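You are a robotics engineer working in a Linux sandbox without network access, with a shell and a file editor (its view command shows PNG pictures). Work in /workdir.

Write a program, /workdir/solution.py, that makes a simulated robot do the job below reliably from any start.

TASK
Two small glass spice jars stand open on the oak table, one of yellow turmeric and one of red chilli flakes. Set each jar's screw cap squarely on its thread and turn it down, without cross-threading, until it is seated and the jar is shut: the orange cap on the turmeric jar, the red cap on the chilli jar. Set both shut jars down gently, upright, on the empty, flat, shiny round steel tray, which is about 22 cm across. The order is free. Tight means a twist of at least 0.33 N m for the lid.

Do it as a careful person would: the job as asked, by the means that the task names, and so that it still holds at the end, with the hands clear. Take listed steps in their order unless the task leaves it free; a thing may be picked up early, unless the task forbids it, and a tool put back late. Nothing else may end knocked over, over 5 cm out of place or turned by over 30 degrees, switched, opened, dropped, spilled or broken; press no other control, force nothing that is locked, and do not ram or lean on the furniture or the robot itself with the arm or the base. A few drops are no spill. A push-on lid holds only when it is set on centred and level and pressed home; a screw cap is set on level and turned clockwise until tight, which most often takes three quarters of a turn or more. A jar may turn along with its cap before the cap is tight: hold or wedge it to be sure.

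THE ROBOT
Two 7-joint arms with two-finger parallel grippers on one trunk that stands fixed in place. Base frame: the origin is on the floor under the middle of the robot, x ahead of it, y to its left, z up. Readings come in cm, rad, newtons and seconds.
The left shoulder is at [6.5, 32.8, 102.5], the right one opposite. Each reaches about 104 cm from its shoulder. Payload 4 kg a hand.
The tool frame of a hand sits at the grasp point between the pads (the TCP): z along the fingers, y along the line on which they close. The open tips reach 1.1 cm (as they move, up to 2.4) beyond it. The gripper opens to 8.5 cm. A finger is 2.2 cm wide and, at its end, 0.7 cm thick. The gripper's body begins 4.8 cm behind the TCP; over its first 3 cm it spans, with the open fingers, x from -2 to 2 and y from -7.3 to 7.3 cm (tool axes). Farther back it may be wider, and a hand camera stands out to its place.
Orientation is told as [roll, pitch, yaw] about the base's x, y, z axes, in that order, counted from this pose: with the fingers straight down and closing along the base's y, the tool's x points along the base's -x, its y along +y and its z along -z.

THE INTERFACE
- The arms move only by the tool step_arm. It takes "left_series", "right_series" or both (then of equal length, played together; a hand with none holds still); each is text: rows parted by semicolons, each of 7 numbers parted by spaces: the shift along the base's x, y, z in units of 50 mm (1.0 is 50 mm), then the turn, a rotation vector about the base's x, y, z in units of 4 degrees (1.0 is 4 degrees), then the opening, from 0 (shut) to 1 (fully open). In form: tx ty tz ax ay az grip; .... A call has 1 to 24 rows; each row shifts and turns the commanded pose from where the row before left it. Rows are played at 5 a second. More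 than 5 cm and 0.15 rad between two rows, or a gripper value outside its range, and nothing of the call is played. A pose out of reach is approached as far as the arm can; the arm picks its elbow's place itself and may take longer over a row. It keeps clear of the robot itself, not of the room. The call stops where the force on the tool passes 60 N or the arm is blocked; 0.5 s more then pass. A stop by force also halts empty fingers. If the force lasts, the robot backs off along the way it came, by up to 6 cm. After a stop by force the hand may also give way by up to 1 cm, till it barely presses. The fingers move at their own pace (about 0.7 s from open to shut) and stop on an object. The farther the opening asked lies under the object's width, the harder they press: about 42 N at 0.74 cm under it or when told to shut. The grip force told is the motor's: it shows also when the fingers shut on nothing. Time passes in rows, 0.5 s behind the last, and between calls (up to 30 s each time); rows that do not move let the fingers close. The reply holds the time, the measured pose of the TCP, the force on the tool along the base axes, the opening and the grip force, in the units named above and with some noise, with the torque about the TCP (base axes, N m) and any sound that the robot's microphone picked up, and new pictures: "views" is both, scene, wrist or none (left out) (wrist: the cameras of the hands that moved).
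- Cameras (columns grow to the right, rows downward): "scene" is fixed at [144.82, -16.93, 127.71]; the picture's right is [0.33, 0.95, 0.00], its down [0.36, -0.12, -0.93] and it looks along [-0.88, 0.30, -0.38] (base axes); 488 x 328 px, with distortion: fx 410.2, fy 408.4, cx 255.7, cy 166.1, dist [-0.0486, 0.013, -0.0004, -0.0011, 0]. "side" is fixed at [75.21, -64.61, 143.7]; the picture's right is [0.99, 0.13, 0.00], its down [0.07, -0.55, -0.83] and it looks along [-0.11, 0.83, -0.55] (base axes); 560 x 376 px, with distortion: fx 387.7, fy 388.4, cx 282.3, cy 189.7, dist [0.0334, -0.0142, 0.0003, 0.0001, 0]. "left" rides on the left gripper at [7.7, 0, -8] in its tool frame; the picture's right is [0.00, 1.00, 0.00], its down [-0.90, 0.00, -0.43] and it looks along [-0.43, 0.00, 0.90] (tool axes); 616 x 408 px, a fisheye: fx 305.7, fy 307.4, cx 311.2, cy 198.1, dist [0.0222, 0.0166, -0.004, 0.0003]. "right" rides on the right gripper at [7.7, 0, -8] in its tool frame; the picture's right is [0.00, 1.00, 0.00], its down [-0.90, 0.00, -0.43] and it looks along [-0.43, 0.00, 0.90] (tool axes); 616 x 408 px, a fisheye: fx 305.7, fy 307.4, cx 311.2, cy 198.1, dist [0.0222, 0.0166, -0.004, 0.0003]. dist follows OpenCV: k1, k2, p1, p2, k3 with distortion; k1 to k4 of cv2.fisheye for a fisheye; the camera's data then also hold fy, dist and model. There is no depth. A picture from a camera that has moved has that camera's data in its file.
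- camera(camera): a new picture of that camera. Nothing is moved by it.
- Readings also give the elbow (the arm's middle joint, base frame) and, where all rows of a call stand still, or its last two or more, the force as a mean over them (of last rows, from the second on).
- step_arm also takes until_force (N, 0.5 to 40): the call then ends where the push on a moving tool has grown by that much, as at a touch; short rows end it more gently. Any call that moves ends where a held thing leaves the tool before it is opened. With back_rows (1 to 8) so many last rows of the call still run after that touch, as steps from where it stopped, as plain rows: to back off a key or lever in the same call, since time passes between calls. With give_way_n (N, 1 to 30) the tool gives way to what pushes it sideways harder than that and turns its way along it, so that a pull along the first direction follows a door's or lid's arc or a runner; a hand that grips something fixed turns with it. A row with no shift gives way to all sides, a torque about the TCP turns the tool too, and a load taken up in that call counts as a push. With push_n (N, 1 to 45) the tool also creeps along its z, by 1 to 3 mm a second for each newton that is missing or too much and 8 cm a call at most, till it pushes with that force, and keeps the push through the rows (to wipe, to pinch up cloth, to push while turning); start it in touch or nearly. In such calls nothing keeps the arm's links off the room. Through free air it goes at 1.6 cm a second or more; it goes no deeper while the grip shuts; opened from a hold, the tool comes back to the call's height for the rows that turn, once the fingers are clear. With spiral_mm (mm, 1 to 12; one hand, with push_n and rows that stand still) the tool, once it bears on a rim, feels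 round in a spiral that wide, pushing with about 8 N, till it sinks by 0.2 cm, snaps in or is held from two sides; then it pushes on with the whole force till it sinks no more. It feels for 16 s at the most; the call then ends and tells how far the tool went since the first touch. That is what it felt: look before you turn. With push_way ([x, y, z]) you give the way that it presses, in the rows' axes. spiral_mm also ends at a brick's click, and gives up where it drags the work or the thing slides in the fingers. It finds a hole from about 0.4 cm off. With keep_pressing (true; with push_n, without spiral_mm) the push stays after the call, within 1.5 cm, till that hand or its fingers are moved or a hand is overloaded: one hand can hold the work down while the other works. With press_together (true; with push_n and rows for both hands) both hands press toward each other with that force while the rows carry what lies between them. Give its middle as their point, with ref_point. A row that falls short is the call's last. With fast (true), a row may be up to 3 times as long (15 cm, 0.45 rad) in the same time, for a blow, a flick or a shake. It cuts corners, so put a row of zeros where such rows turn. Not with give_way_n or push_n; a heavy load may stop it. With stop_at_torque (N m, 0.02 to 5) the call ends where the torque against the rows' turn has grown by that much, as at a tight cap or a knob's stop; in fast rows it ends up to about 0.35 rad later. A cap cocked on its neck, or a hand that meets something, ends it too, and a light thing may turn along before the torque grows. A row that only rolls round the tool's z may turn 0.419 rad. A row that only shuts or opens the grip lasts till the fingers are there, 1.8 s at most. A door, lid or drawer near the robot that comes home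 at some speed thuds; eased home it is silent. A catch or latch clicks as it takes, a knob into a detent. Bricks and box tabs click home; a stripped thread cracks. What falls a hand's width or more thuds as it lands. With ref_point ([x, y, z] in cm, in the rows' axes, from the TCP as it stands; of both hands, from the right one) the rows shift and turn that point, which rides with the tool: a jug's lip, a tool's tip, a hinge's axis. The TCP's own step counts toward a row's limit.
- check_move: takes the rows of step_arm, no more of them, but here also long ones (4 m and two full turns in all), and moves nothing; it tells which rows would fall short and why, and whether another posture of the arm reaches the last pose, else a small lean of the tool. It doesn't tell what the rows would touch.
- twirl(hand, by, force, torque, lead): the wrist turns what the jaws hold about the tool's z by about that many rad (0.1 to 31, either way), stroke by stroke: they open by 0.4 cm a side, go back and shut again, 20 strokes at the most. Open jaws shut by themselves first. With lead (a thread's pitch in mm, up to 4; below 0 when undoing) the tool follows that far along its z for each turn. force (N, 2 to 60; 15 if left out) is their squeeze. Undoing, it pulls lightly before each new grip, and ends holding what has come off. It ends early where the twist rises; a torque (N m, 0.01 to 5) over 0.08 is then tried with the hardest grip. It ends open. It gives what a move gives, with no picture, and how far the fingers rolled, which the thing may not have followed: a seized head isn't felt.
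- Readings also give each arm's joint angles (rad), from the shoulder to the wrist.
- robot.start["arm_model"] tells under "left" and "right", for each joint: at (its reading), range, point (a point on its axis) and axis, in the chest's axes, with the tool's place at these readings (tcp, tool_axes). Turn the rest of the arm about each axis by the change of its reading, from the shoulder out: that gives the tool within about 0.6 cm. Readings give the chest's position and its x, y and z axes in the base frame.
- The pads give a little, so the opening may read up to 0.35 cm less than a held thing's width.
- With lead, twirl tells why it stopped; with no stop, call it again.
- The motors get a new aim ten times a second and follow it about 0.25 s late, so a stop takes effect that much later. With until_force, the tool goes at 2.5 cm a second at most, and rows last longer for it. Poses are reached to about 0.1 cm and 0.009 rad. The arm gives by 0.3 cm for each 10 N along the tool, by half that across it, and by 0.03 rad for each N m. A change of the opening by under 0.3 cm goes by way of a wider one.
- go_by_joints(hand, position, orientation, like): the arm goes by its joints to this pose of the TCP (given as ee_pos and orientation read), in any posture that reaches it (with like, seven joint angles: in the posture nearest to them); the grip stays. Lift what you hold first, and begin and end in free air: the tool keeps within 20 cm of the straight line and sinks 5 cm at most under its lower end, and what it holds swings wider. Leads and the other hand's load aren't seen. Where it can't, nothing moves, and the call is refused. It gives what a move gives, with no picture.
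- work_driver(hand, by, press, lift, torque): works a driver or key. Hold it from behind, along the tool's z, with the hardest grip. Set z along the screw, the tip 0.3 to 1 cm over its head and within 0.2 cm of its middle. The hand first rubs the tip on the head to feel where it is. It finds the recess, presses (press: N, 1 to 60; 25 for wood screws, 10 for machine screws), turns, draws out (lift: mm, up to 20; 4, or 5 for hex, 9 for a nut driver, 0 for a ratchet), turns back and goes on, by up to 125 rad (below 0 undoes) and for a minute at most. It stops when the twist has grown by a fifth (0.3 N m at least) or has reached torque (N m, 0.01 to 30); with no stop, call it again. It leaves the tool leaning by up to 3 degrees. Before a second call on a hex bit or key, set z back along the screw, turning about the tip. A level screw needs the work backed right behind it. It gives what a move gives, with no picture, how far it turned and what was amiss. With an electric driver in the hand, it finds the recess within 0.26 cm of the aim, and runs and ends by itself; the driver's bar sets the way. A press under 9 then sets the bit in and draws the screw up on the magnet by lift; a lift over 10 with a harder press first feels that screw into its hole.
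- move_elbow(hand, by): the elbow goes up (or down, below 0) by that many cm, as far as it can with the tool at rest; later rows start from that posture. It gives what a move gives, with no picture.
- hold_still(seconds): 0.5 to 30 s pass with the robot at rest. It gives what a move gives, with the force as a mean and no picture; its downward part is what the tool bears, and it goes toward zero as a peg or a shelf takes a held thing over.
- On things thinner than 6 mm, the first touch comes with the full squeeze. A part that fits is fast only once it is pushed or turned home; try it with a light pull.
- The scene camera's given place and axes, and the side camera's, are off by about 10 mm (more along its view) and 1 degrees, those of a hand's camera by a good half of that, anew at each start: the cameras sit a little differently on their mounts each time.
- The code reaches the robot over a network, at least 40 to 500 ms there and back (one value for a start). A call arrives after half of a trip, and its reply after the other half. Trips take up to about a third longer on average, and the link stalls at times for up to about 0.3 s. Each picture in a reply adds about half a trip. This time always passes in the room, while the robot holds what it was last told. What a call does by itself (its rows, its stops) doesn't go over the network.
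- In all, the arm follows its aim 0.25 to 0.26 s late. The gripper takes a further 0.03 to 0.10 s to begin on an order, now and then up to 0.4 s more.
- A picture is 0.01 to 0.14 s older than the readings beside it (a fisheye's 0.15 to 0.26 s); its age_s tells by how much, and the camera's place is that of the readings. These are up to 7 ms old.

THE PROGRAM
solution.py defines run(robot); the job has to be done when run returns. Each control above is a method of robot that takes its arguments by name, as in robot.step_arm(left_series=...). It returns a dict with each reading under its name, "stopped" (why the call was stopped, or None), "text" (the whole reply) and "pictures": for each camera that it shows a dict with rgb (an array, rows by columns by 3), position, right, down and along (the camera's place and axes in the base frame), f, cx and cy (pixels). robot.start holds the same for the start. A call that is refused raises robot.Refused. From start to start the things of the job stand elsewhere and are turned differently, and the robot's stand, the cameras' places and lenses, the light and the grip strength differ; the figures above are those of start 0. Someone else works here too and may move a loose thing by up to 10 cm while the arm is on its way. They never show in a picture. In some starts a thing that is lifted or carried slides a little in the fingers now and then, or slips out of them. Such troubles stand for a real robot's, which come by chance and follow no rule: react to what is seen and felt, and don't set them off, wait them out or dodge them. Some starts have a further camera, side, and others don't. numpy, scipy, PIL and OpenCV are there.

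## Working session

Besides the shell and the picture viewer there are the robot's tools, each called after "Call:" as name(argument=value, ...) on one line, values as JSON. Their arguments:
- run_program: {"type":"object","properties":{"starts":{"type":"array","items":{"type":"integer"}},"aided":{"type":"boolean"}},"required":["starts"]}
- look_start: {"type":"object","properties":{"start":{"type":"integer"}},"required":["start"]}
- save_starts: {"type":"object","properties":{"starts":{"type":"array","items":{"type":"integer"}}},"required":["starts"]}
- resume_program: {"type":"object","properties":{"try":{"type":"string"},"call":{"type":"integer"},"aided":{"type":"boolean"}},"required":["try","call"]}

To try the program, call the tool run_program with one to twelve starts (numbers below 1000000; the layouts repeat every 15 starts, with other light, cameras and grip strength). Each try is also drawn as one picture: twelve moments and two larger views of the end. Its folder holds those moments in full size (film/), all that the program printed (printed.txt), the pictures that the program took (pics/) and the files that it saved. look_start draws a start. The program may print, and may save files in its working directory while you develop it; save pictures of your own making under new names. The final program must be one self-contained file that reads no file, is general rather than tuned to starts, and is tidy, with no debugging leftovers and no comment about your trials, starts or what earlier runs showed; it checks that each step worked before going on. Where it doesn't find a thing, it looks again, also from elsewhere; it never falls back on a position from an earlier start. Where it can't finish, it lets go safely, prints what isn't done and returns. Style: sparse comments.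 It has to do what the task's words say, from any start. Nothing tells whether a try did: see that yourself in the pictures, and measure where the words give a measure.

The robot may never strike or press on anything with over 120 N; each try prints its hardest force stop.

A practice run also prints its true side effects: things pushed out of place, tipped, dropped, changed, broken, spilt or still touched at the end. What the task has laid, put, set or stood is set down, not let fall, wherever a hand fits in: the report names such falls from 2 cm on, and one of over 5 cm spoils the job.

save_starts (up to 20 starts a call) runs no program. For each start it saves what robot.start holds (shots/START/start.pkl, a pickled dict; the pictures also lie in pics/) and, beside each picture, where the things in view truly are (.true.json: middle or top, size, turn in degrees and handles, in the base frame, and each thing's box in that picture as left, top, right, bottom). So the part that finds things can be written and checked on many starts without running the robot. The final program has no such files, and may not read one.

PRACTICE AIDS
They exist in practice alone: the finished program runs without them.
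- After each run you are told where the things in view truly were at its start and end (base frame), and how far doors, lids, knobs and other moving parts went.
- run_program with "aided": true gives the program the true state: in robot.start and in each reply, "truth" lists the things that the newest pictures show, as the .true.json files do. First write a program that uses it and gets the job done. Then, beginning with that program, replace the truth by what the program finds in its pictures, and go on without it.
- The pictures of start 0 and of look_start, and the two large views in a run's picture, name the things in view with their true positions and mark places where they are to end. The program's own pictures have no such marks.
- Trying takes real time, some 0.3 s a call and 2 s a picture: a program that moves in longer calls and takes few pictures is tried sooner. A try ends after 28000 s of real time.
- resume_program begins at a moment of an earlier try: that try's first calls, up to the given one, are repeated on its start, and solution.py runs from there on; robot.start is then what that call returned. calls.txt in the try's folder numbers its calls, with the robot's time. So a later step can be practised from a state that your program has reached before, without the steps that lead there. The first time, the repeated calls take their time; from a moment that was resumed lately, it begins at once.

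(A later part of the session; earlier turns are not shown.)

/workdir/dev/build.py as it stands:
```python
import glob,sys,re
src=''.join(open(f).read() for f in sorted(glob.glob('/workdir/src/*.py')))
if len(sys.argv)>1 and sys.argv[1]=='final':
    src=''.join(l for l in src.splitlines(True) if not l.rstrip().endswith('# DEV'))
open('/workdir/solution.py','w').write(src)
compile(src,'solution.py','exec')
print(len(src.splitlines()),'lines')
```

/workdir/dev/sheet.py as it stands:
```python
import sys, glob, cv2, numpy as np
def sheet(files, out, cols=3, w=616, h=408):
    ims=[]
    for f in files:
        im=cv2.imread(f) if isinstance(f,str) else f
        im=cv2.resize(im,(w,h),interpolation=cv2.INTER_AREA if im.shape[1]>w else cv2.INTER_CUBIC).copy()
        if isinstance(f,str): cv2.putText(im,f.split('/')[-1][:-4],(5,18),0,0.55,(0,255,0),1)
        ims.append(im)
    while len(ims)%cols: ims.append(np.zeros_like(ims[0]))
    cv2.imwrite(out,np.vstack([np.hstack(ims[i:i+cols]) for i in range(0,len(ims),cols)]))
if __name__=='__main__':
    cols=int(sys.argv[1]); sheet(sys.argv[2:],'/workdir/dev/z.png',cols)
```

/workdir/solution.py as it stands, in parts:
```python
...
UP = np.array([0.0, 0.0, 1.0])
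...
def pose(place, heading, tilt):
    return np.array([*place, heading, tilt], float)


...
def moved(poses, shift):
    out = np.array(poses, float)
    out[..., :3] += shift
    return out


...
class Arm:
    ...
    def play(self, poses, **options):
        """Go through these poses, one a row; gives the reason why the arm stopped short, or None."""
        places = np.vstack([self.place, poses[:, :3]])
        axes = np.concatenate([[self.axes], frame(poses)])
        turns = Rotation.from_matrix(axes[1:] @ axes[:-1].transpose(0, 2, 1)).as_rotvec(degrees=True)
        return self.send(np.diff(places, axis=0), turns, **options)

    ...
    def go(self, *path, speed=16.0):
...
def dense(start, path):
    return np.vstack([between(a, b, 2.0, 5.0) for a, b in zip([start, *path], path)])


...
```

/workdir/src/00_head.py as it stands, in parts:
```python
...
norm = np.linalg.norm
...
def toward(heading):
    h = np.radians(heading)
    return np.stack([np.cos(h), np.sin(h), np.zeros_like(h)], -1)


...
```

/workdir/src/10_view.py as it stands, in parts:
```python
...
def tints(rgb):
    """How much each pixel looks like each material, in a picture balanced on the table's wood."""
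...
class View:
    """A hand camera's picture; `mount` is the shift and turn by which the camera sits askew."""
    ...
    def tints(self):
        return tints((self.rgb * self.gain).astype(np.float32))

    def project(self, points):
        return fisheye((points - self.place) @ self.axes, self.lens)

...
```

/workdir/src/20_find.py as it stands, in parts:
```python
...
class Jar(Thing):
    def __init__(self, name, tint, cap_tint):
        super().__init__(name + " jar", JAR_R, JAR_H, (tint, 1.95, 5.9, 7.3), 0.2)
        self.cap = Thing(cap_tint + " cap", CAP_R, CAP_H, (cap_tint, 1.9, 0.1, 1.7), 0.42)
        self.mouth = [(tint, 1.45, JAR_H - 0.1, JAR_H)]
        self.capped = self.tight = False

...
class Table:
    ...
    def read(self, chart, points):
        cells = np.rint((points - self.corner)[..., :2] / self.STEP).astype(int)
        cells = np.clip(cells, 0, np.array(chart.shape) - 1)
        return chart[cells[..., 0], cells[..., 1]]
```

View /workdir/runs/012_start3/film.png

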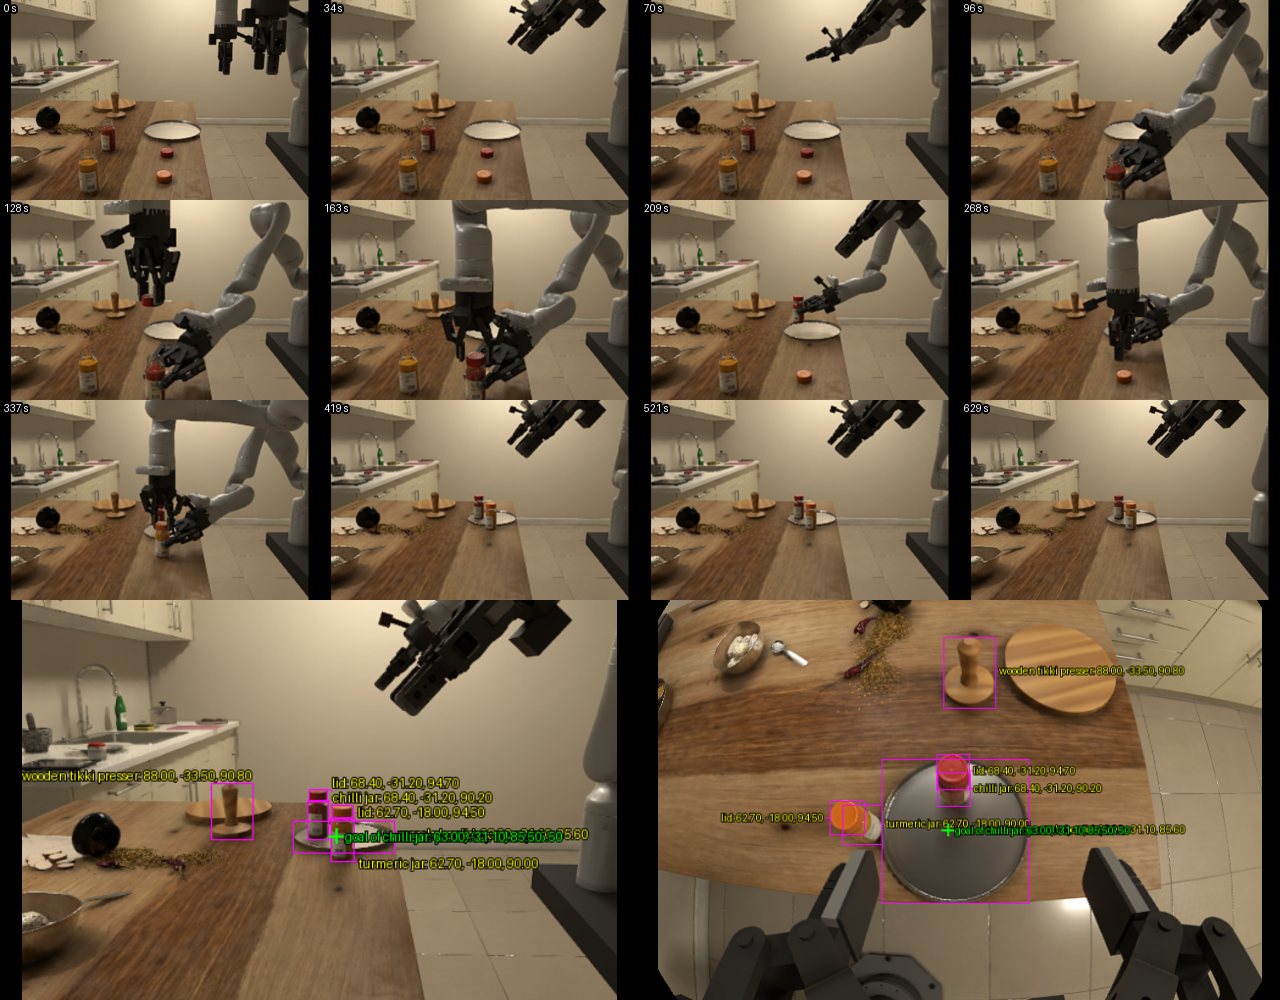

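```bash
cd /workdir; grep -v "^   \(left\|right\) t" runs/012_start3/log.txt | grep -v "search\|^turned" | cut -c1-260 | sed -n 9,85p
```

```text
calibrated 85.16019835500816 {'left': array([ 0.36, -0.11, -0.98, -0.  , -0.01, -0.01]), 'right': array([-0.56,  0.18, -0.11, -0.  , -0.01,  0.  ])}
found turmeric jar [79.55 25.8  85.16]
found chilli jar [81.36  2.94 85.16]
found orange cap [63.   20.09 85.16]
found red cap [63.03  6.03 85.16]
found tray [ 62.25 -15.32  85.16]
plans [('turmeric jar', (np.float64(26.4491424546695), 'right', array([79.16, 25.48, 90.16, 38.93, 70.  ]), array([57.55, 11.64, 90.16, 41.28, 70.  ]), array([57.55, 11.64, 90.16, 41.28, 70.  ]))), ('chilli jar', (np.float64(29.975574717383275), 'right', array
== take_jar chilli jar cpu 11
   shot 8 right [('turmeric jar', [79.6, 25.7, 90.0], 112.0, 0), ('chilli jar', [81.3, 2.9, 90.0], 70.0, 0), ('masala box lid', [62.2, -15.4, 85.6], 171.0, 0), ('lid', [63.0, 6.0, 85.9], -90.0, 0), ('lid', [63.0, 20.0, 85.9], -90.0, 0)]
relocate chilli jar [81.01  2.63 85.16] change [-0.35 -0.31  0.  ] fit 0.55
   shot 9 right [('turmeric jar', [79.6, 25.7, 90.0], 112.0, 0), ('chilli jar', [81.3, 2.9, 90.0], 70.0, 0), ('masala box lid', [62.2, -15.4, 85.6], 171.0, 0), ('lid', [63.0, 6.0, 85.9], -90.0, 0), ('lid', [63.0, 20.0, 85.9], -90.0, 0)]
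relocate chilli jar [81.05  2.6  85.16] change [ 0.04 -0.03  0.  ] fit 0.51
== carry chilli jar cpu 11
   shot 10 right [('turmeric jar', [79.6, 25.7, 90.0], 112.0, 0), ('chilli jar', [81.4, 2.7, 90.0], 70.0, 0), ('masala box lid', [62.2, -15.4, 85.6], 171.0, 0), ('lid', [63.0, 6.0, 85.9], -90.0, 0), ('lid', [63.0, 20.0, 85.9], -90.0, 0)]
   shot 11 right [('turmeric jar', [79.6, 25.7, 90.0], 112.0, 0), ('chilli jar', [81.5, 2.7, 92.7], 70.0, 0), ('masala box lid', [62.2, -15.4, 85.6], 171.0, 0), ('lid', [63.0, 6.0, 85.9], -90.0, 0), ('lid', [63.0, 20.0, 85.9], -90.0, 0)]
   shot 12 right [('turmeric jar', [79.6, 25.7, 90.0], 112.0, 0), ('chilli jar', [64.3, 28.4, 92.8], 91.0, 1), ('masala box lid', [62.2, -15.4, 85.6], 171.0, 0), ('lid', [63.0, 20.0, 85.9], -90.0, 0), ('lid', [63.0, 6.0, 85.9], -90.0, 0)]
touched at 0.059801644991836156
   shot 13 right [('turmeric jar', [79.6, 25.7, 90.0], 112.0, 0), ('chilli jar', [64.3, 28.3, 90.0], 91.0, 1), ('masala box lid', [62.2, -15.4, 85.6], 171.0, 0), ('lid', [63.0, 20.0, 85.9], -90.0, 0), ('lid', [63.0, 6.0, 85.9], -90.0, 0)]
== find_mouth chilli jar cpu 11
   shot 14 left [('turmeric jar', [79.6, 25.7, 90.0], 112.0, 0), ('chilli jar', [64.3, 28.3, 90.0], 91.0, 0), ('masala box lid', [62.2, -15.4, 85.6], 171.0, 0), ('lid', [63.0, 20.0, 85.9], -90.0, 0), ('lid', [63.0, 6.0, 85.9], -90.0, 0)]
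   shot 15 right [('turmeric jar', [79.6, 25.7, 90.0], 112.0, 0), ('chilli jar', [64.3, 28.3, 90.0], 91.0, 0), ('masala box lid', [62.2, -15.4, 85.6], 171.0, 0), ('lid', [63.0, 20.0, 85.9], -90.0, 0), ('lid', [63.0, 6.0, 85.9], -90.0, 0)]
mouth [64.63 28.73 85.16] change [0.7  0.76 0.  ] fit 0.48
== take_cap red cap cpu 11
   shot 16 left [('turmeric jar', [79.6, 25.7, 90.0], 112.0, 0), ('chilli jar', [64.3, 28.3, 90.0], 91.0, 0), ('masala box lid', [62.2, -15.4, 85.6], 171.0, 0), ('lid', [63.0, 6.0, 85.9], -90.0, 0), ('lid', [63.0, 20.0, 85.9], -90.0, 0)]
relocate red cap [63.13  6.   85.16] change [ 0.1  -0.03  0.  ] fit 0.91
   shot 17 left [('turmeric jar', [79.6, 25.7, 90.0], 112.0, 0), ('chilli jar', [64.3, 28.3, 90.0], 91.0, 0), ('masala box lid', [62.2, -15.4, 85.6], 171.0, 0), ('lid', [63.0, 6.0, 85.9], -90.0, 0), ('lid', [63.0, 20.0, 85.9], -90.0, 0)]
== put_cap_on red cap cpu 11
   shot 18 left [('turmeric jar', [79.6, 25.7, 90.0], 112.0, 0), ('chilli jar', [64.3, 28.3, 90.0], 91.0, 0), ('masala box lid', [62.2, -15.4, 85.6], 171.0, 0), ('lid', [63.0, 6.1, 85.9], -90.0, 0), ('lid', [63.0, 20.0, 85.9], -90.0, 0)]
   shot 19 left [('turmeric jar', [79.6, 25.7, 90.0], 112.0, 0), ('chilli jar', [64.3, 28.3, 90.0], 91.0, 0), ('masala box lid', [62.2, -15.4, 85.6], 171.0, 0), ('lid', [64.5, 28.6, 97.0], -18.0, 0), ('lid', [63.0, 20.0, 85.9], -90.0, 0)]
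   shot 20 right [('turmeric jar', [79.6, 25.7, 90.0], 112.0, 0), ('chilli jar', [64.3, 28.3, 90.0], 91.0, 0), ('masala box lid', [62.2, -15.4, 85.6], 171.0, 0), ('lid', [64.5, 28.6, 97.0], -18.0, 0), ('lid', [63.0, 20.0, 85.9], -90.0, 0)]
cap height 1.1398016449918345
cap height after spiral -0.02019835500816214
   shot 21 right [('turmeric jar', [79.6, 25.7, 90.0], 112.0, 0), ('chilli jar', [64.2, 28.3, 90.0], 91.0, 0), ('masala box lid', [62.2, -15.4, 85.6], 171.0, 0), ('lid', [64.3, 28.3, 94.8], -18.0, 0), ('lid', [63.0, 20.0, 85.9], -90.0, 0)]
== tighten chilli jar cpu 12
   shot 22 right [('turmeric jar', [79.6, 25.7, 90.0], 112.0, 0), ('chilli jar', [64.3, 28.3, 90.0], 91.0, 0), ('masala box lid', [62.2, -15.4, 85.6], 171.0, 0), ('lid', [64.3, 28.3, 94.5], 82.0, 0), ('lid', [63.0, 20.0, 85.9], -90.0, 0)]
== serve chilli jar cpu 12
   shot 23 right [('turmeric jar', [79.6, 25.7, 90.0], 112.0, 0), ('chilli jar', [64.3, 28.3, 90.0], 91.0, 0), ('masala box lid', [62.2, -15.4, 85.6], 171.0, 0), ('lid', [64.3, 28.3, 94.5], 82.0, 0), ('lid', [63.0, 20.0, 85.9], -90.0, 0)]
   shot 24 right [('turmeric jar', [79.6, 25.7, 90.0], 112.0, 0), ('chilli jar', [67.4, -17.7, 92.9], 59.0, 0), ('masala box lid', [62.2, -15.4, 85.6], 171.0, 0), ('lid', [67.5, -17.7, 97.4], 49.0, 0), ('lid', [63.0, 20.0, 85.9], -90.0, 0)]
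relocate tray [ 62.01 -15.39  85.16] change [-0.24 -0.07  0.  ] fit 0.35
touched at 0.28980164499184013
   shot 25 right [('turmeric jar', [79.6, 25.7, 90.0], 112.0, 0), ('chilli jar', [67.2, -17.8, 90.2], 59.0, 0), ('masala box lid', [62.2, -15.4, 85.6], 171.0, 0), ('lid', [67.2, -17.8, 94.7], 49.0, 0), ('lid', [63.0, 20.0, 85.9], -90.0, 0)]
   shot 26 right [('turmeric jar', [79.6, 25.7, 90.0], 112.0, 0), ('chilli jar', [67.2, -17.8, 90.2], 59.0, 0), ('masala box lid', [62.2, -15.4, 85.6], 171.0, 0), ('lid', [67.2, -17.8, 94.7], 49.0, 0), ('lid', [63.0, 20.0, 85.9], -90.0, 0)]
relocate chilli jar [ 67.11 -17.92  85.16] change [ 0.36 -0.    0.  ] fit 0.57
plans [('turmeric jar', (np.float64(20.29892040267377), 'right', array([79.16, 25.48, 90.16, 38.93, 70.  ]), array([63.52,  5.69, 90.16, 34.33, 70.  ]), array([63.52,  5.69, 90.16, 34.33, 70.  ])))]
== take_jar turmeric jar cpu 12
   shot 27 right [('turmeric jar', [79.6, 25.7, 90.0], 112.0, 0), ('chilli jar', [67.2, -17.8, 90.2], 59.0, 0), ('masala box lid', [62.2, -15.4, 85.6], 171.0, 0), ('lid', [63.0, 20.0, 85.9], -90.0, 0)]
relocate turmeric jar [79.39 25.31 85.16] change [-0.15 -0.49  0.  ] fit 0.59
   shot 28 right [('turmeric jar', [79.6, 25.7, 90.0], 112.0, 0), ('chilli jar', [67.2, -17.8, 90.2], 59.0, 0), ('masala box lid', [62.2, -15.4, 85.6], 171.0, 0), ('lid', [63.0, 20.0, 85.9], -90.0, 0)]
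relocate turmeric jar [79.48 25.32 85.16] change [0.08 0.02 0.  ] fit 0.49
== carry turmeric jar cpu 12
   shot 29 right [('turmeric jar', [79.7, 25.6, 90.0], 112.0, 0), ('chilli jar', [67.2, -17.8, 90.2], 59.0, 0), ('masala box lid', [62.2, -15.4, 85.6], 171.0, 0), ('lid', [63.0, 20.0, 85.9], -90.0, 0)]
   shot 30 right [('turmeric jar', [79.8, 25.6, 92.7], 112.0, 0), ('chilli jar', [67.2, -17.8, 90.2], 59.0, 0), ('masala box lid', [62.2, -15.4, 85.6], 171.0, 0), ('lid', [63.0, 20.0, 85.9], -90.0, 0)]
   shot 31 right [('turmeric jar', [64.4, 6.2, 92.8], 107.0, 0), ('chilli jar', [67.2, -17.8, 90.2], 59.0, 0), ('masala box lid', [62.2, -15.4, 85.6], 171.0, 0), ('lid', [63.0, 20.0, 85.9], -90.0, 0), ('lid', [67.2, -17.8, 94.7], 49.0, 0)]
touched at 0.009801644991838998
   shot 32 right [('turmeric jar', [64.4, 6.3, 90.0], 107.0, 0), ('chilli jar', [67.2, -17.8, 90.2], 59.0, 0), ('masala box lid', [62.2, -15.4, 85.6], 171.0, 0), ('lid', [63.0, 20.0, 85.9], -90.0, 0), ('lid', [67.2, -17.8, 94.7], 49.0, 0)]
== find_mouth turmeric jar cpu 13
   shot 33 left [('turmeric jar', [64.4, 6.3, 90.0], 107.0, 0), ('chilli jar', [67.2, -17.8, 90.2], 59.0, 0), ('masala box lid', [62.2, -15.4, 85.6], 171.0, 0), ('lid', [63.0, 20.0, 85.9], -90.0, 0), ('lid', [67.2, -17.8, 94.7], 49.0, 0)]
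   shot 34 right [('turmeric jar', [64.4, 6.3, 90.0], 107.0, 0), ('chilli jar', [67.2, -17.8, 90.2], 59.0, 0), ('masala box lid', [62.2, -15.4, 85.6], 171.0, 0), ('lid', [63.0, 20.0, 85.9], -90.0, 0), ('lid', [67.2, -17.8, 94.7], 49.0, 0)]
mouth [64.87  6.54 85.16] change [0.94 0.56 0.  ] fit 0.65
== take_cap orange cap cpu 13
   shot 35 left [('turmeric jar', [64.4, 6.3, 90.0], 107.0, 0), ('chilli jar', [67.2, -17.8, 90.2], 59.0, 0), ('masala box lid', [62.2, -15.4, 85.6], 171.0, 0), ('lid', [63.0, 20.0, 85.9], -90.0, 0), ('lid', [67.2, -17.8, 94.7], 49.0, 0)]
relocate orange cap [63.18 20.05 85.16] change [ 0.18 -0.04  0.  ] fit 0.89
   shot 36 left [('turmeric jar', [64.4, 6.3, 90.0], 107.0, 0), ('chilli jar', [67.2, -17.8, 90.2], 59.0, 0), ('masala box lid', [62.2, -15.4, 85.6], 171.0, 0), ('lid', [63.0, 20.0, 85.9], -90.0, 0), ('lid', [67.2, -17.8, 94.7], 49.0, 0)]
== put_cap_on orange cap cpu 13
   shot 37 left [('turmeric jar', [64.4, 6.3, 90.0], 107.0, 0), ('chilli jar', [67.2, -17.8, 90.2], 59.0, 0), ('masala box lid', [62.2, -15.4, 85.6], 171.0, 0), ('lid', [63.0, 19.9, 85.9], -90.0, 0), ('lid', [67.2, -17.8, 94.7], 49.0, 0)]
   shot 38 left [('turmeric jar', [64.4, 6.3, 90.0], 107.0, 0), ('chilli jar', [67.2, -17.8, 90.2], 59.0, 0), ('masala box lid', [62.2, -15.4, 85.6], 171.0, 0), ('lid', [64.8, 6.6, 97.1], -43.0, 1), ('lid', [67.2, -17.8, 94.7], 49.0, 0)]
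   shot 39 right [('turmeric jar', [64.4, 6.3, 90.0], 107.0, 0), ('chilli jar', [67.2, -17.8, 90.2], 59.0, 0), ('masala box lid', [62.2, -15.4, 85.6], 171.0, 0), ('lid', [64.8, 6.6, 97.1], -43.0, 1), ('lid', [67.2, -17.8, 94.7], 49.0, 0)]
cap height 1.1198016449918384
cap height after spiral -0.07019835500817351
   shot 40 right [('turmeric jar', [64.4, 6.4, 90.0], 107.0, 0), ('chilli jar', [67.2, -17.8, 90.2], 59.0, 0), ('masala box lid', [62.2, -15.4, 85.6], 171.0, 0), ('lid', [64.4, 6.4, 94.8], -43.0, 0), ('lid', [67.2, -17.8, 94.7], 49.0, 0)]
== tighten turmeric jar cpu 13
   shot 41 right [('turmeric jar', [64.4, 6.4, 90.0], 107.0, 0), ('chilli jar', [67.2, -17.8, 90.2], 59.0, 0), ('masala box lid', [62.2, -15.4, 85.6], 171.0, 0), ('lid', [64.4, 6.4, 94.5], 56.0, 0), ('lid', [67.2, -17.8, 94.7], 49.0, 0)]
== serve turmeric jar cpu 13
   shot 42 right [('turmeric jar', [64.4, 6.4, 90.0], 107.0, 0), ('chilli jar', [67.2, -17.8, 90.2], 59.0, 0), ('masala box lid', [62.2, -15.4, 85.6], 171.0, 0), ('lid', [64.4, 6.4, 94.5], 56.0, 0), ('lid', [67.2, -17.8, 94.7], 49.0, 0)]
   shot 43 right [('turmeric jar', [62.6, -18.3, 90.1], 72.0, 4), ('chilli jar', [68.4, -31.2, 90.2], 80.0, 0), ('masala box lid', [63.0, -31.1, 85.6], -168.0, 0), ('lid', [62.4, -18.6, 94.5], 21.0, 4), ('lid', [68.4, -31.2, 94.7], 71.0, 0)]
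SETBACK the chilli jar has been moved
   shot 44 left [('turmeric jar', [62.7, -18.0, 90.0], 72.0, 0), ('chilli jar', [68.4, -31.2, 90.2], 80.0, 0), ('masala box lid', [63.0, -31.1, 85.6], -168.0, 0), ('lid', [68.4, -31.2, 94.7], 71.0, 0), ('lid', [62.7, -18.0, 94.5], 22.0, 0)]
```

```bash
cd /workdir && awk '/== tighten turmeric/,/SETBACK/' runs/012_start3/log.txt | grep -v "shot\|^   right t.*q.*zzz" | awk 'NR>62' | cut -c1-230; python3 - <<'EOF'
import pickle,cv2,sys
sys.path.insert(0,'/workdir/dev')
from sheet import sheet
S=pickle.load(open('/workdir/runs/012_start3/shots.pkl','rb'))
ims=[]
for i in (8,9,14,33,39,41,42,43,24):
    im=S[i]['pic']['rgb'][:,:,::-1].copy(); cv2.putText(im,str(i),(5,18),0,0.6,(0,255,0),2); ims.append(im)
sheet(ims,'/workdir/dev/z.png',3)
EOF
```

```text
   left t 348.9 [64.26  6.33 96.05 68.9  -0.52] q [0.677, 0.956, 0.813, 0.761, -0.644, 1.606, -1.354] F [ 1.9 -0.7  0.2] T [-0.09 -0.03  0.  ] w 3.88 43.4 
   right t 348.9 [63.46  5.88 90.2  34.03 70.07] q [0.564, 0.834, -0.044, 2.012, -0.014, -0.927, 0.04] F [-1.8  0.6 -0.7] T [ 0.04 -0.11  0.07] w 4.17 43.8 
turned 245 twist -0.04
   left t 350.5 [64.24  6.31 96.04 51.88 -0.63] q [0.67, 0.956, 0.796, 0.75, -0.63, 1.609, -1.068] F [ 1.7 -1.1  2.5] T [-0.09  0.01  0.45] w 3.88 43.0 
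   right t 350.5 [63.51  5.86 90.2  33.12 70.02] q [0.576, 0.834, -0.038, 2.011, -0.04, -0.925, 0.045] F [-1.5  1.6  0.5] T [ 0.03 -0.04 -0.43] w 4.17 43.8 
turned 263 twist 0.44
   left t 352.5 [64.28  6.32 95.94 51.43 -0.57] q [0.67, 0.956, 0.794, 0.754, -0.63, 1.606, -1.058] F [-0.4 -0.4 -0.2] T [ 0.   -0.02 -0.01] w 6.1 0.0 
   left t 354.9 [64.28  6.33 95.93 51.43 -0.57] q [0.67, 0.956, 0.794, 0.754, -0.63, 1.606, -1.058] F [0.3 0.6 0.2] T [-0.04  0.    0.  ] w 6.1 0.0 
   left t 356.9 [ 64.33   6.46 101.99  51.43  -0.57] q [0.604, 0.942, 0.777, 0.541, -0.627, 1.785, -1.124] F [-0.4  0.2  1. ] T [-0.01 -0.01 -0.01] w 6.04 0.0 
   left t 361.1 [ 54.7   33.29 117.91  -0.01  42.4 ] q [1.166, -0.209, 0.969, 1.789, 0.393, 0.759, -0.326] F [-0.2 -0.2 -0.4] T [-0.05  0.03  0.01] w 6.04 0.0 
== serve turmeric jar cpu 13
   right t 363.6 [63.5   5.85 92.94 33.86 69.9 ] q [0.562, 0.764, -0.045, 2.011, -0.019, -0.853, 0.042] F [-0.5  0.3 -1.8] T [-0.03  0.01 -0.04] w 4.17 43.2 
   right t 367.4 [ 61.7  -18.33  93.2   -4.67  70.43] q [0.635, 0.698, 0.099, 2.304, -0.658, -1.077, 0.026] F [0.4 2.5 4.3] T [ 0.19 -0.04  0.05] w 4.23 43.7 
SETBACK the chilli jar has been moved
```

View /workdir/dev/z.png

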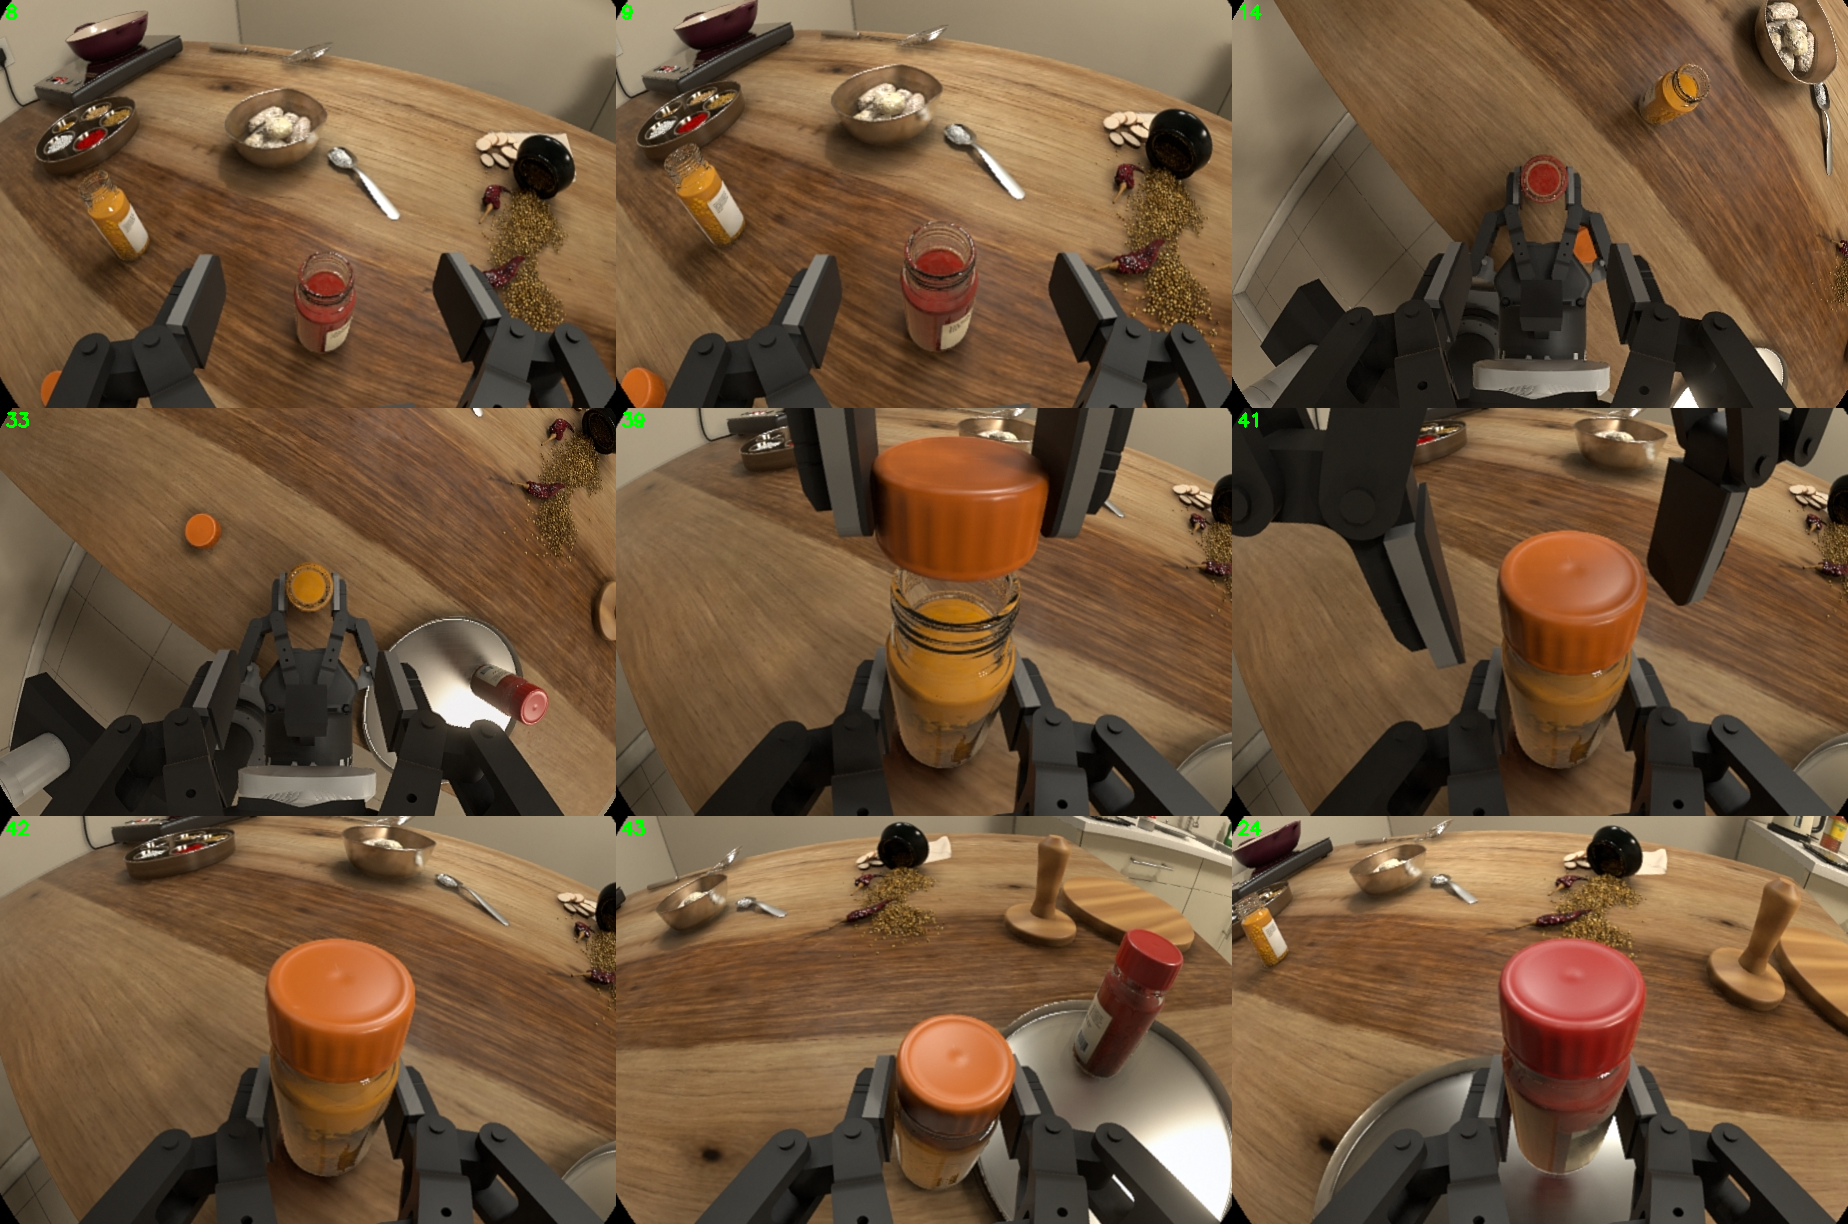

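```bash
cd /workdir && cat > dev/ld.py <<'EOF'
import sys,glob
_n=__name__; __name__='x'
exec(''.join(open(f).read() for f in sorted(glob.glob('/workdir/src/*.py'))))
__name__=_n
sys.path.insert(0,'/workdir/dev')
from sheet import sheet
def shots(d):
    S=pickle.load(open(f'/workdir/runs/{d}/shots.pkl','rb'))
    last={s['hand']:s for s in S}
    for s in S:
        l=last[s['hand']]
        s['view']=View(s['hand'],s['pic'],s['place'],s['axes'],s['width'],l['mount'],l['gain'])
    return S
def true(s,name,near=None):
    c=[np.array(t[1]) for t in s['truth'] if t[0]==name]
    if near is not None: c.sort(key=lambda a:norm(a-near))
    return c[0] if c else None
def crop(v,pts,half=50,k=5,img=None):
    uv=[v.project(p) for p in pts]; c=uv[0].reshape(-1,2).mean(0).astype(int)
    im=v.rgb[:,:,::-1] if img is None else cv2.cvtColor((img*255).astype(np.uint8),cv2.COLOR_GRAY2BGR)
    M=np.array([[k,0,k*(half-c[0])],[0,k,k*(half-c[1])]],float)
    im=cv2.warpAffine(im,M,(2*half*k,2*half*k),flags=cv2.INTER_CUBIC)
    for u,col in zip(uv,[(0,255,0),(255,255,0),(255,0,255),(255,255,255)]):
        for x,y in u.reshape(-1,2)@M[:,:2].T+M[:,2]: cv2.circle(im,(int(x),int(y)),1,col,-1)
    return im
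def ring(c,r,z): return np.append(c[:2],z)+r*toward(np.arange(0.,360,10))
EOF
cat > dev/t9.py <<'EOF'
exec(open('/workdir/dev/ld.py').read())
S=shots('012_start3')
ims=[]
for i,n,t in ((14,'chilli jar','red'),(33,'turmeric jar','yellow')):
    s=S[i]; v=s['view']; c=true(s,n)
    print(v.place,c,s['pic'].get('age_s'))
    ims+=[crop(v,[ring(c,1.45,95),ring(c,2.15,92)],40),crop(v,[ring(c,1.45,95)],40,img=v.tints[t])]
cv2.imwrite('dev/z.png',np.hstack(ims))
EOF
python3 dev/t9.py
```

```text
[ 64.25  28.01 118.92] [64.3 28.3 90. ] 0.167
[ 64.32   5.93 118.86] [64.4  6.3 90. ] 0.155
```

View /workdir/dev/z.png

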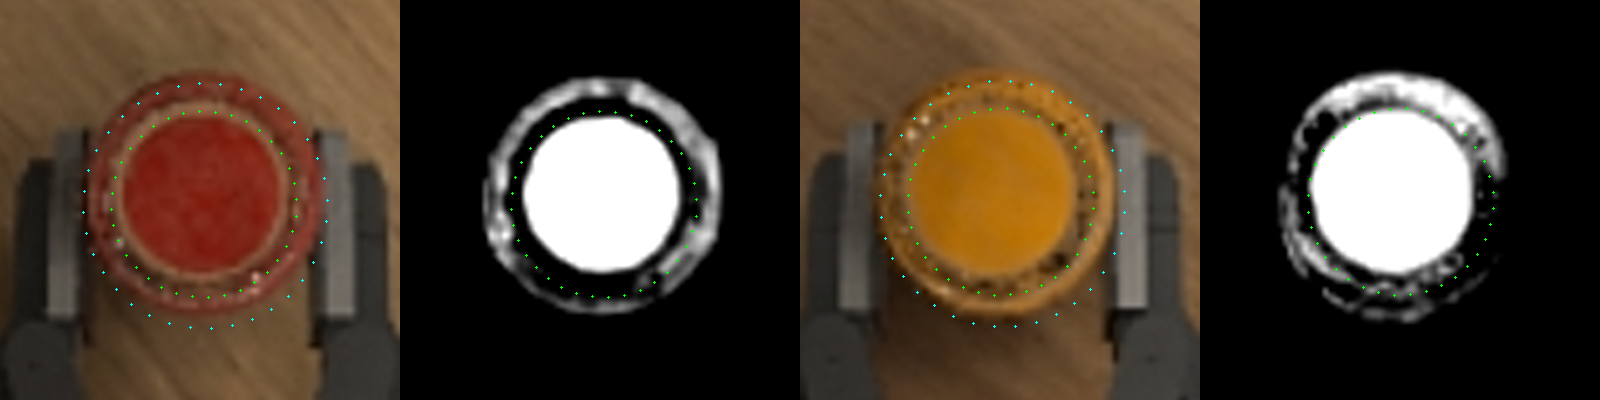

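```bash
cd /workdir && sed -i 's/(tint, 1.45, JAR_H/(tint, 1.25, JAR_H/' src/20_find.py && grep "^turned" runs/012_start3/log.txt | tr '\n' ';' | sed 's/turned//g;s/twist//g'; echo; grep -n "" runs/012_start3/calls.txt | awk -F: '$1>228 && $1<242' | cut -c1-150; head -3 runs/012_start3/calls.txt | cut -c1-200
```

```text
 0  -0.00; 18  0.01; 35  0.01; 35  0.03; 53  0.01; 70  0.03; 88  0.04; 105  0.01; 105  -0.01; 123  0.01; 140  -0.01; 158  0.01; 175  0.03; 175  0.01; 193  0.04; 210  -0.01; 228  0.01; 245  0.08; 245  0.01; 263  0.48; 0  -0.02; 18  0.03; 35  0.01; 35  0.01; 53  0.03; 70  0.01; 88  0.01; 105  0.04; 105  -0.01; 123  0.01; 140  0.01; 158  0.01; 175  0.03; 175  0.01; 193  -0.01; 210  -0.01; 228  0.03; 245  0.09; 245  -0.04; 263  0.44;
229:229 488.4 s step_arm
230:230 488.9 s camera
231:231 492.0 s step_arm
232:232 492.5 s camera
233:233 497.4 s step_arm
234:234 497.9 s camera
235:235 501.1 s step_arm
236:236 506.3 s step_arm
237:237 506.8 s camera
238:238 509.7 s step_arm
239:239 510.2 s camera
240:240 513.2 s step_arm
241:241 513.7 s camera
1 8.2 s go_by_joints
2 9.6 s step_arm
3 10.1 s camera
```

```bash
cd /workdir && awk '$2>350 && $2<372' runs/012_start3/calls.txt
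cat > /tmp/exp.py <<'EOF'

def run(robot):
    arm = Arm(robot, "right"); arm.opening = 0.0
    def tr():
        rep = robot.camera(camera="right")
        print("   truth", [(t["name"][:4], t["centre"], t["tilt"]) for t in rep["truth"] if "turm" in t["name"] or "masala" in t["name"]])
    arm.go(moved(arm.pose, 2.8 * UP), speed=5)
    a = arm.pose.copy(); b = a + [6, 22, 0, 8, 0]
    for k, f in enumerate((1.0, 1.0, 0.8, 0.8, 0.6, 0.6, 0.5, 0.5)):
        t0 = arm.reply["time"]
        s = arm.play(dense(arm.pose, [b if k % 2 == 0 else a]), until_force=f)
        print(f, "dt %.1f" % (arm.reply["time"] - t0), arm.pose, arm.force, arm.width, s)
        tr()
EOF
python3 dev/build.py && cat /tmp/exp.py >> solution.py
```

```text
165 350.5 s step_arm
166 352.5 s step_arm
167 353.0 s camera
168 354.9 s step_arm
169 356.9 s step_arm
170 361.1 s step_arm
171 361.6 s camera
172 363.6 s step_arm
173 367.4 s step_arm
174 367.9 s camera
175 370.4 s step_arm
1103 lines
```

Call:
resume_program(try="012_start3", call=171, aided=true)

```text
start 3: the program ran to its end; ended at 376 s after 17 calls; force stops 0; side effects: spice jar is still touched; picture: runs/013_start3/film.png
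truly, at the start (base frame, cm): turmeric jar middle [79.6, 25.7, 90.0], turned 112.0 degrees; chilli jar middle [81.3, 2.9, 90.0], turned 70.0 degrees; masala box lid middle [62.2, -15.4, 85.6], turned 171.0 degrees; lid middle [63.0, 6.0, 85.9], turned -90.0 degrees; lid middle [63.0, 20.0, 85.9], turned -90.0 degrees
truly, at the end (base frame, cm): turmeric jar middle [66.0, 10.7, 90.0], turned 106.0 degrees; chilli jar middle [67.1, -17.8, 90.2], turned 58.0 degrees; masala box lid middle [62.2, -15.4, 85.6], turned 171.0 degrees; lid middle [66.0, 10.7, 94.5], turned 55.0 degrees; lid middle [67.1, -17.8, 94.7], turned 50.0 degrees; long dried red chilli middle [93.9, -11.5, 85.5], turned -90.0 degrees; steel spice spoon middle [100.6, 6.1, 85.6], turned -126.0 degrees; boiled round knobbed arbi middle [102.5, 19.2, 88.4]; leaf-shaped steel bowl middle [103.0, 19.7, 87.6], turned -90.0 degrees; boiled pear-shaped arbi middle [104.1, 16.8, 86.7]; boiled oval cream arbi middle [105.3, 23.4, 87.1]
1.0 dt 3.0 [64.64  9.97 93.07 35.13 69.27] [-0.3 -0.3  0.2] 4.27 stopped in row 3 (right hand): the force on the tool changed by as much as was asked; the commanded pose now lies on the row's line, as far along as the tool got
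   truth [('turm', [66.1, 11.0, 90.0], 0), ('masa', [62.2, -15.4, 85.6], 0)]
1.0 dt 2.2 [64.56  9.66 93.03 35.05 69.5 ] [ 0.6 -0.5  1.3] 4.21 stopped in row 1 (right hand): the force on the tool changed by as much as was asked; the commanded pose now lies on the row's line, as far along as the tool got
   truth [('turm', [66.1, 10.7, 90.0], 1), ('masa', [62.2, -15.4, 85.6], 0)]
0.8 dt 2.1 [64.45  9.76 93.04 35.19 69.39] [-0.6 -0.3  1.1] 4.21 stopped in row 1 (right hand): the force on the tool changed by as much as was asked; the commanded pose now lies on the row's line, as far along as the tool got
   truth [('turm', [66.0, 10.8, 90.0], 1), ('masa', [62.2, -15.4, 85.6], 0)]
0.8 dt 2.1 [64.53  9.68 93.05 35.   69.5 ] [ 0.  -0.3  0.4] 4.21 stopped in row 1 (right hand): the force on the tool changed by as much as was asked; the commanded pose now lies on the row's line, as far along as the tool got
   truth [('turm', [66.0, 10.7, 90.0], 1), ('masa', [62.2, -15.4, 85.6], 0)]
0.6 dt 2.1 [64.54  9.81 93.05 35.2  69.5 ] [-0.2  0.  -0.1] 4.21 stopped in row 1 (right hand): the force on the tool changed by as much as was asked; the commanded pose now lies on the row's line, as far along as the tool got
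   truth [('turm', [66.0, 10.8, 90.0], 0), ('masa', [62.2, -15.4, 85.6], 0)]
0.6 dt 2.2 [64.52  9.69 93.05 35.1  69.5 ] [-0.1 -0.1  0.3] 4.21 stopped in row 1 (right hand): the force on the tool changed by as much as was asked; the commanded pose now lies on the row's line, as far along as the tool got
   truth [('turm', [66.0, 10.7, 90.0], 0), ('masa', [62.2, -15.4, 85.6], 0)]
0.5 dt 2.0 [64.46  9.79 93.05 35.3  69.39] [-0.4  0.2  1.2] 4.21 stopped in row 1 (right hand): the force on the tool changed by as much as was asked; the commanded pose now lies on the row's line, as far along as the tool got
   truth [('turm', [66.0, 10.8, 90.0], 0), ('masa', [62.2, -15.4, 85.6], 0)]
0.5 dt 2.2 [64.54  9.57 93.05 35.1  69.5 ] [0.7 0.4 0.5] 4.21 stopped in row 1 (right hand): the force on the tool changed by as much as was asked; the commanded pose now lies on the row's line, as far along as the tool got
   truth [('turm', [66.0, 10.7, 90.0], 0), ('masa', [62.2, -15.4, 85.6], 0)]
```

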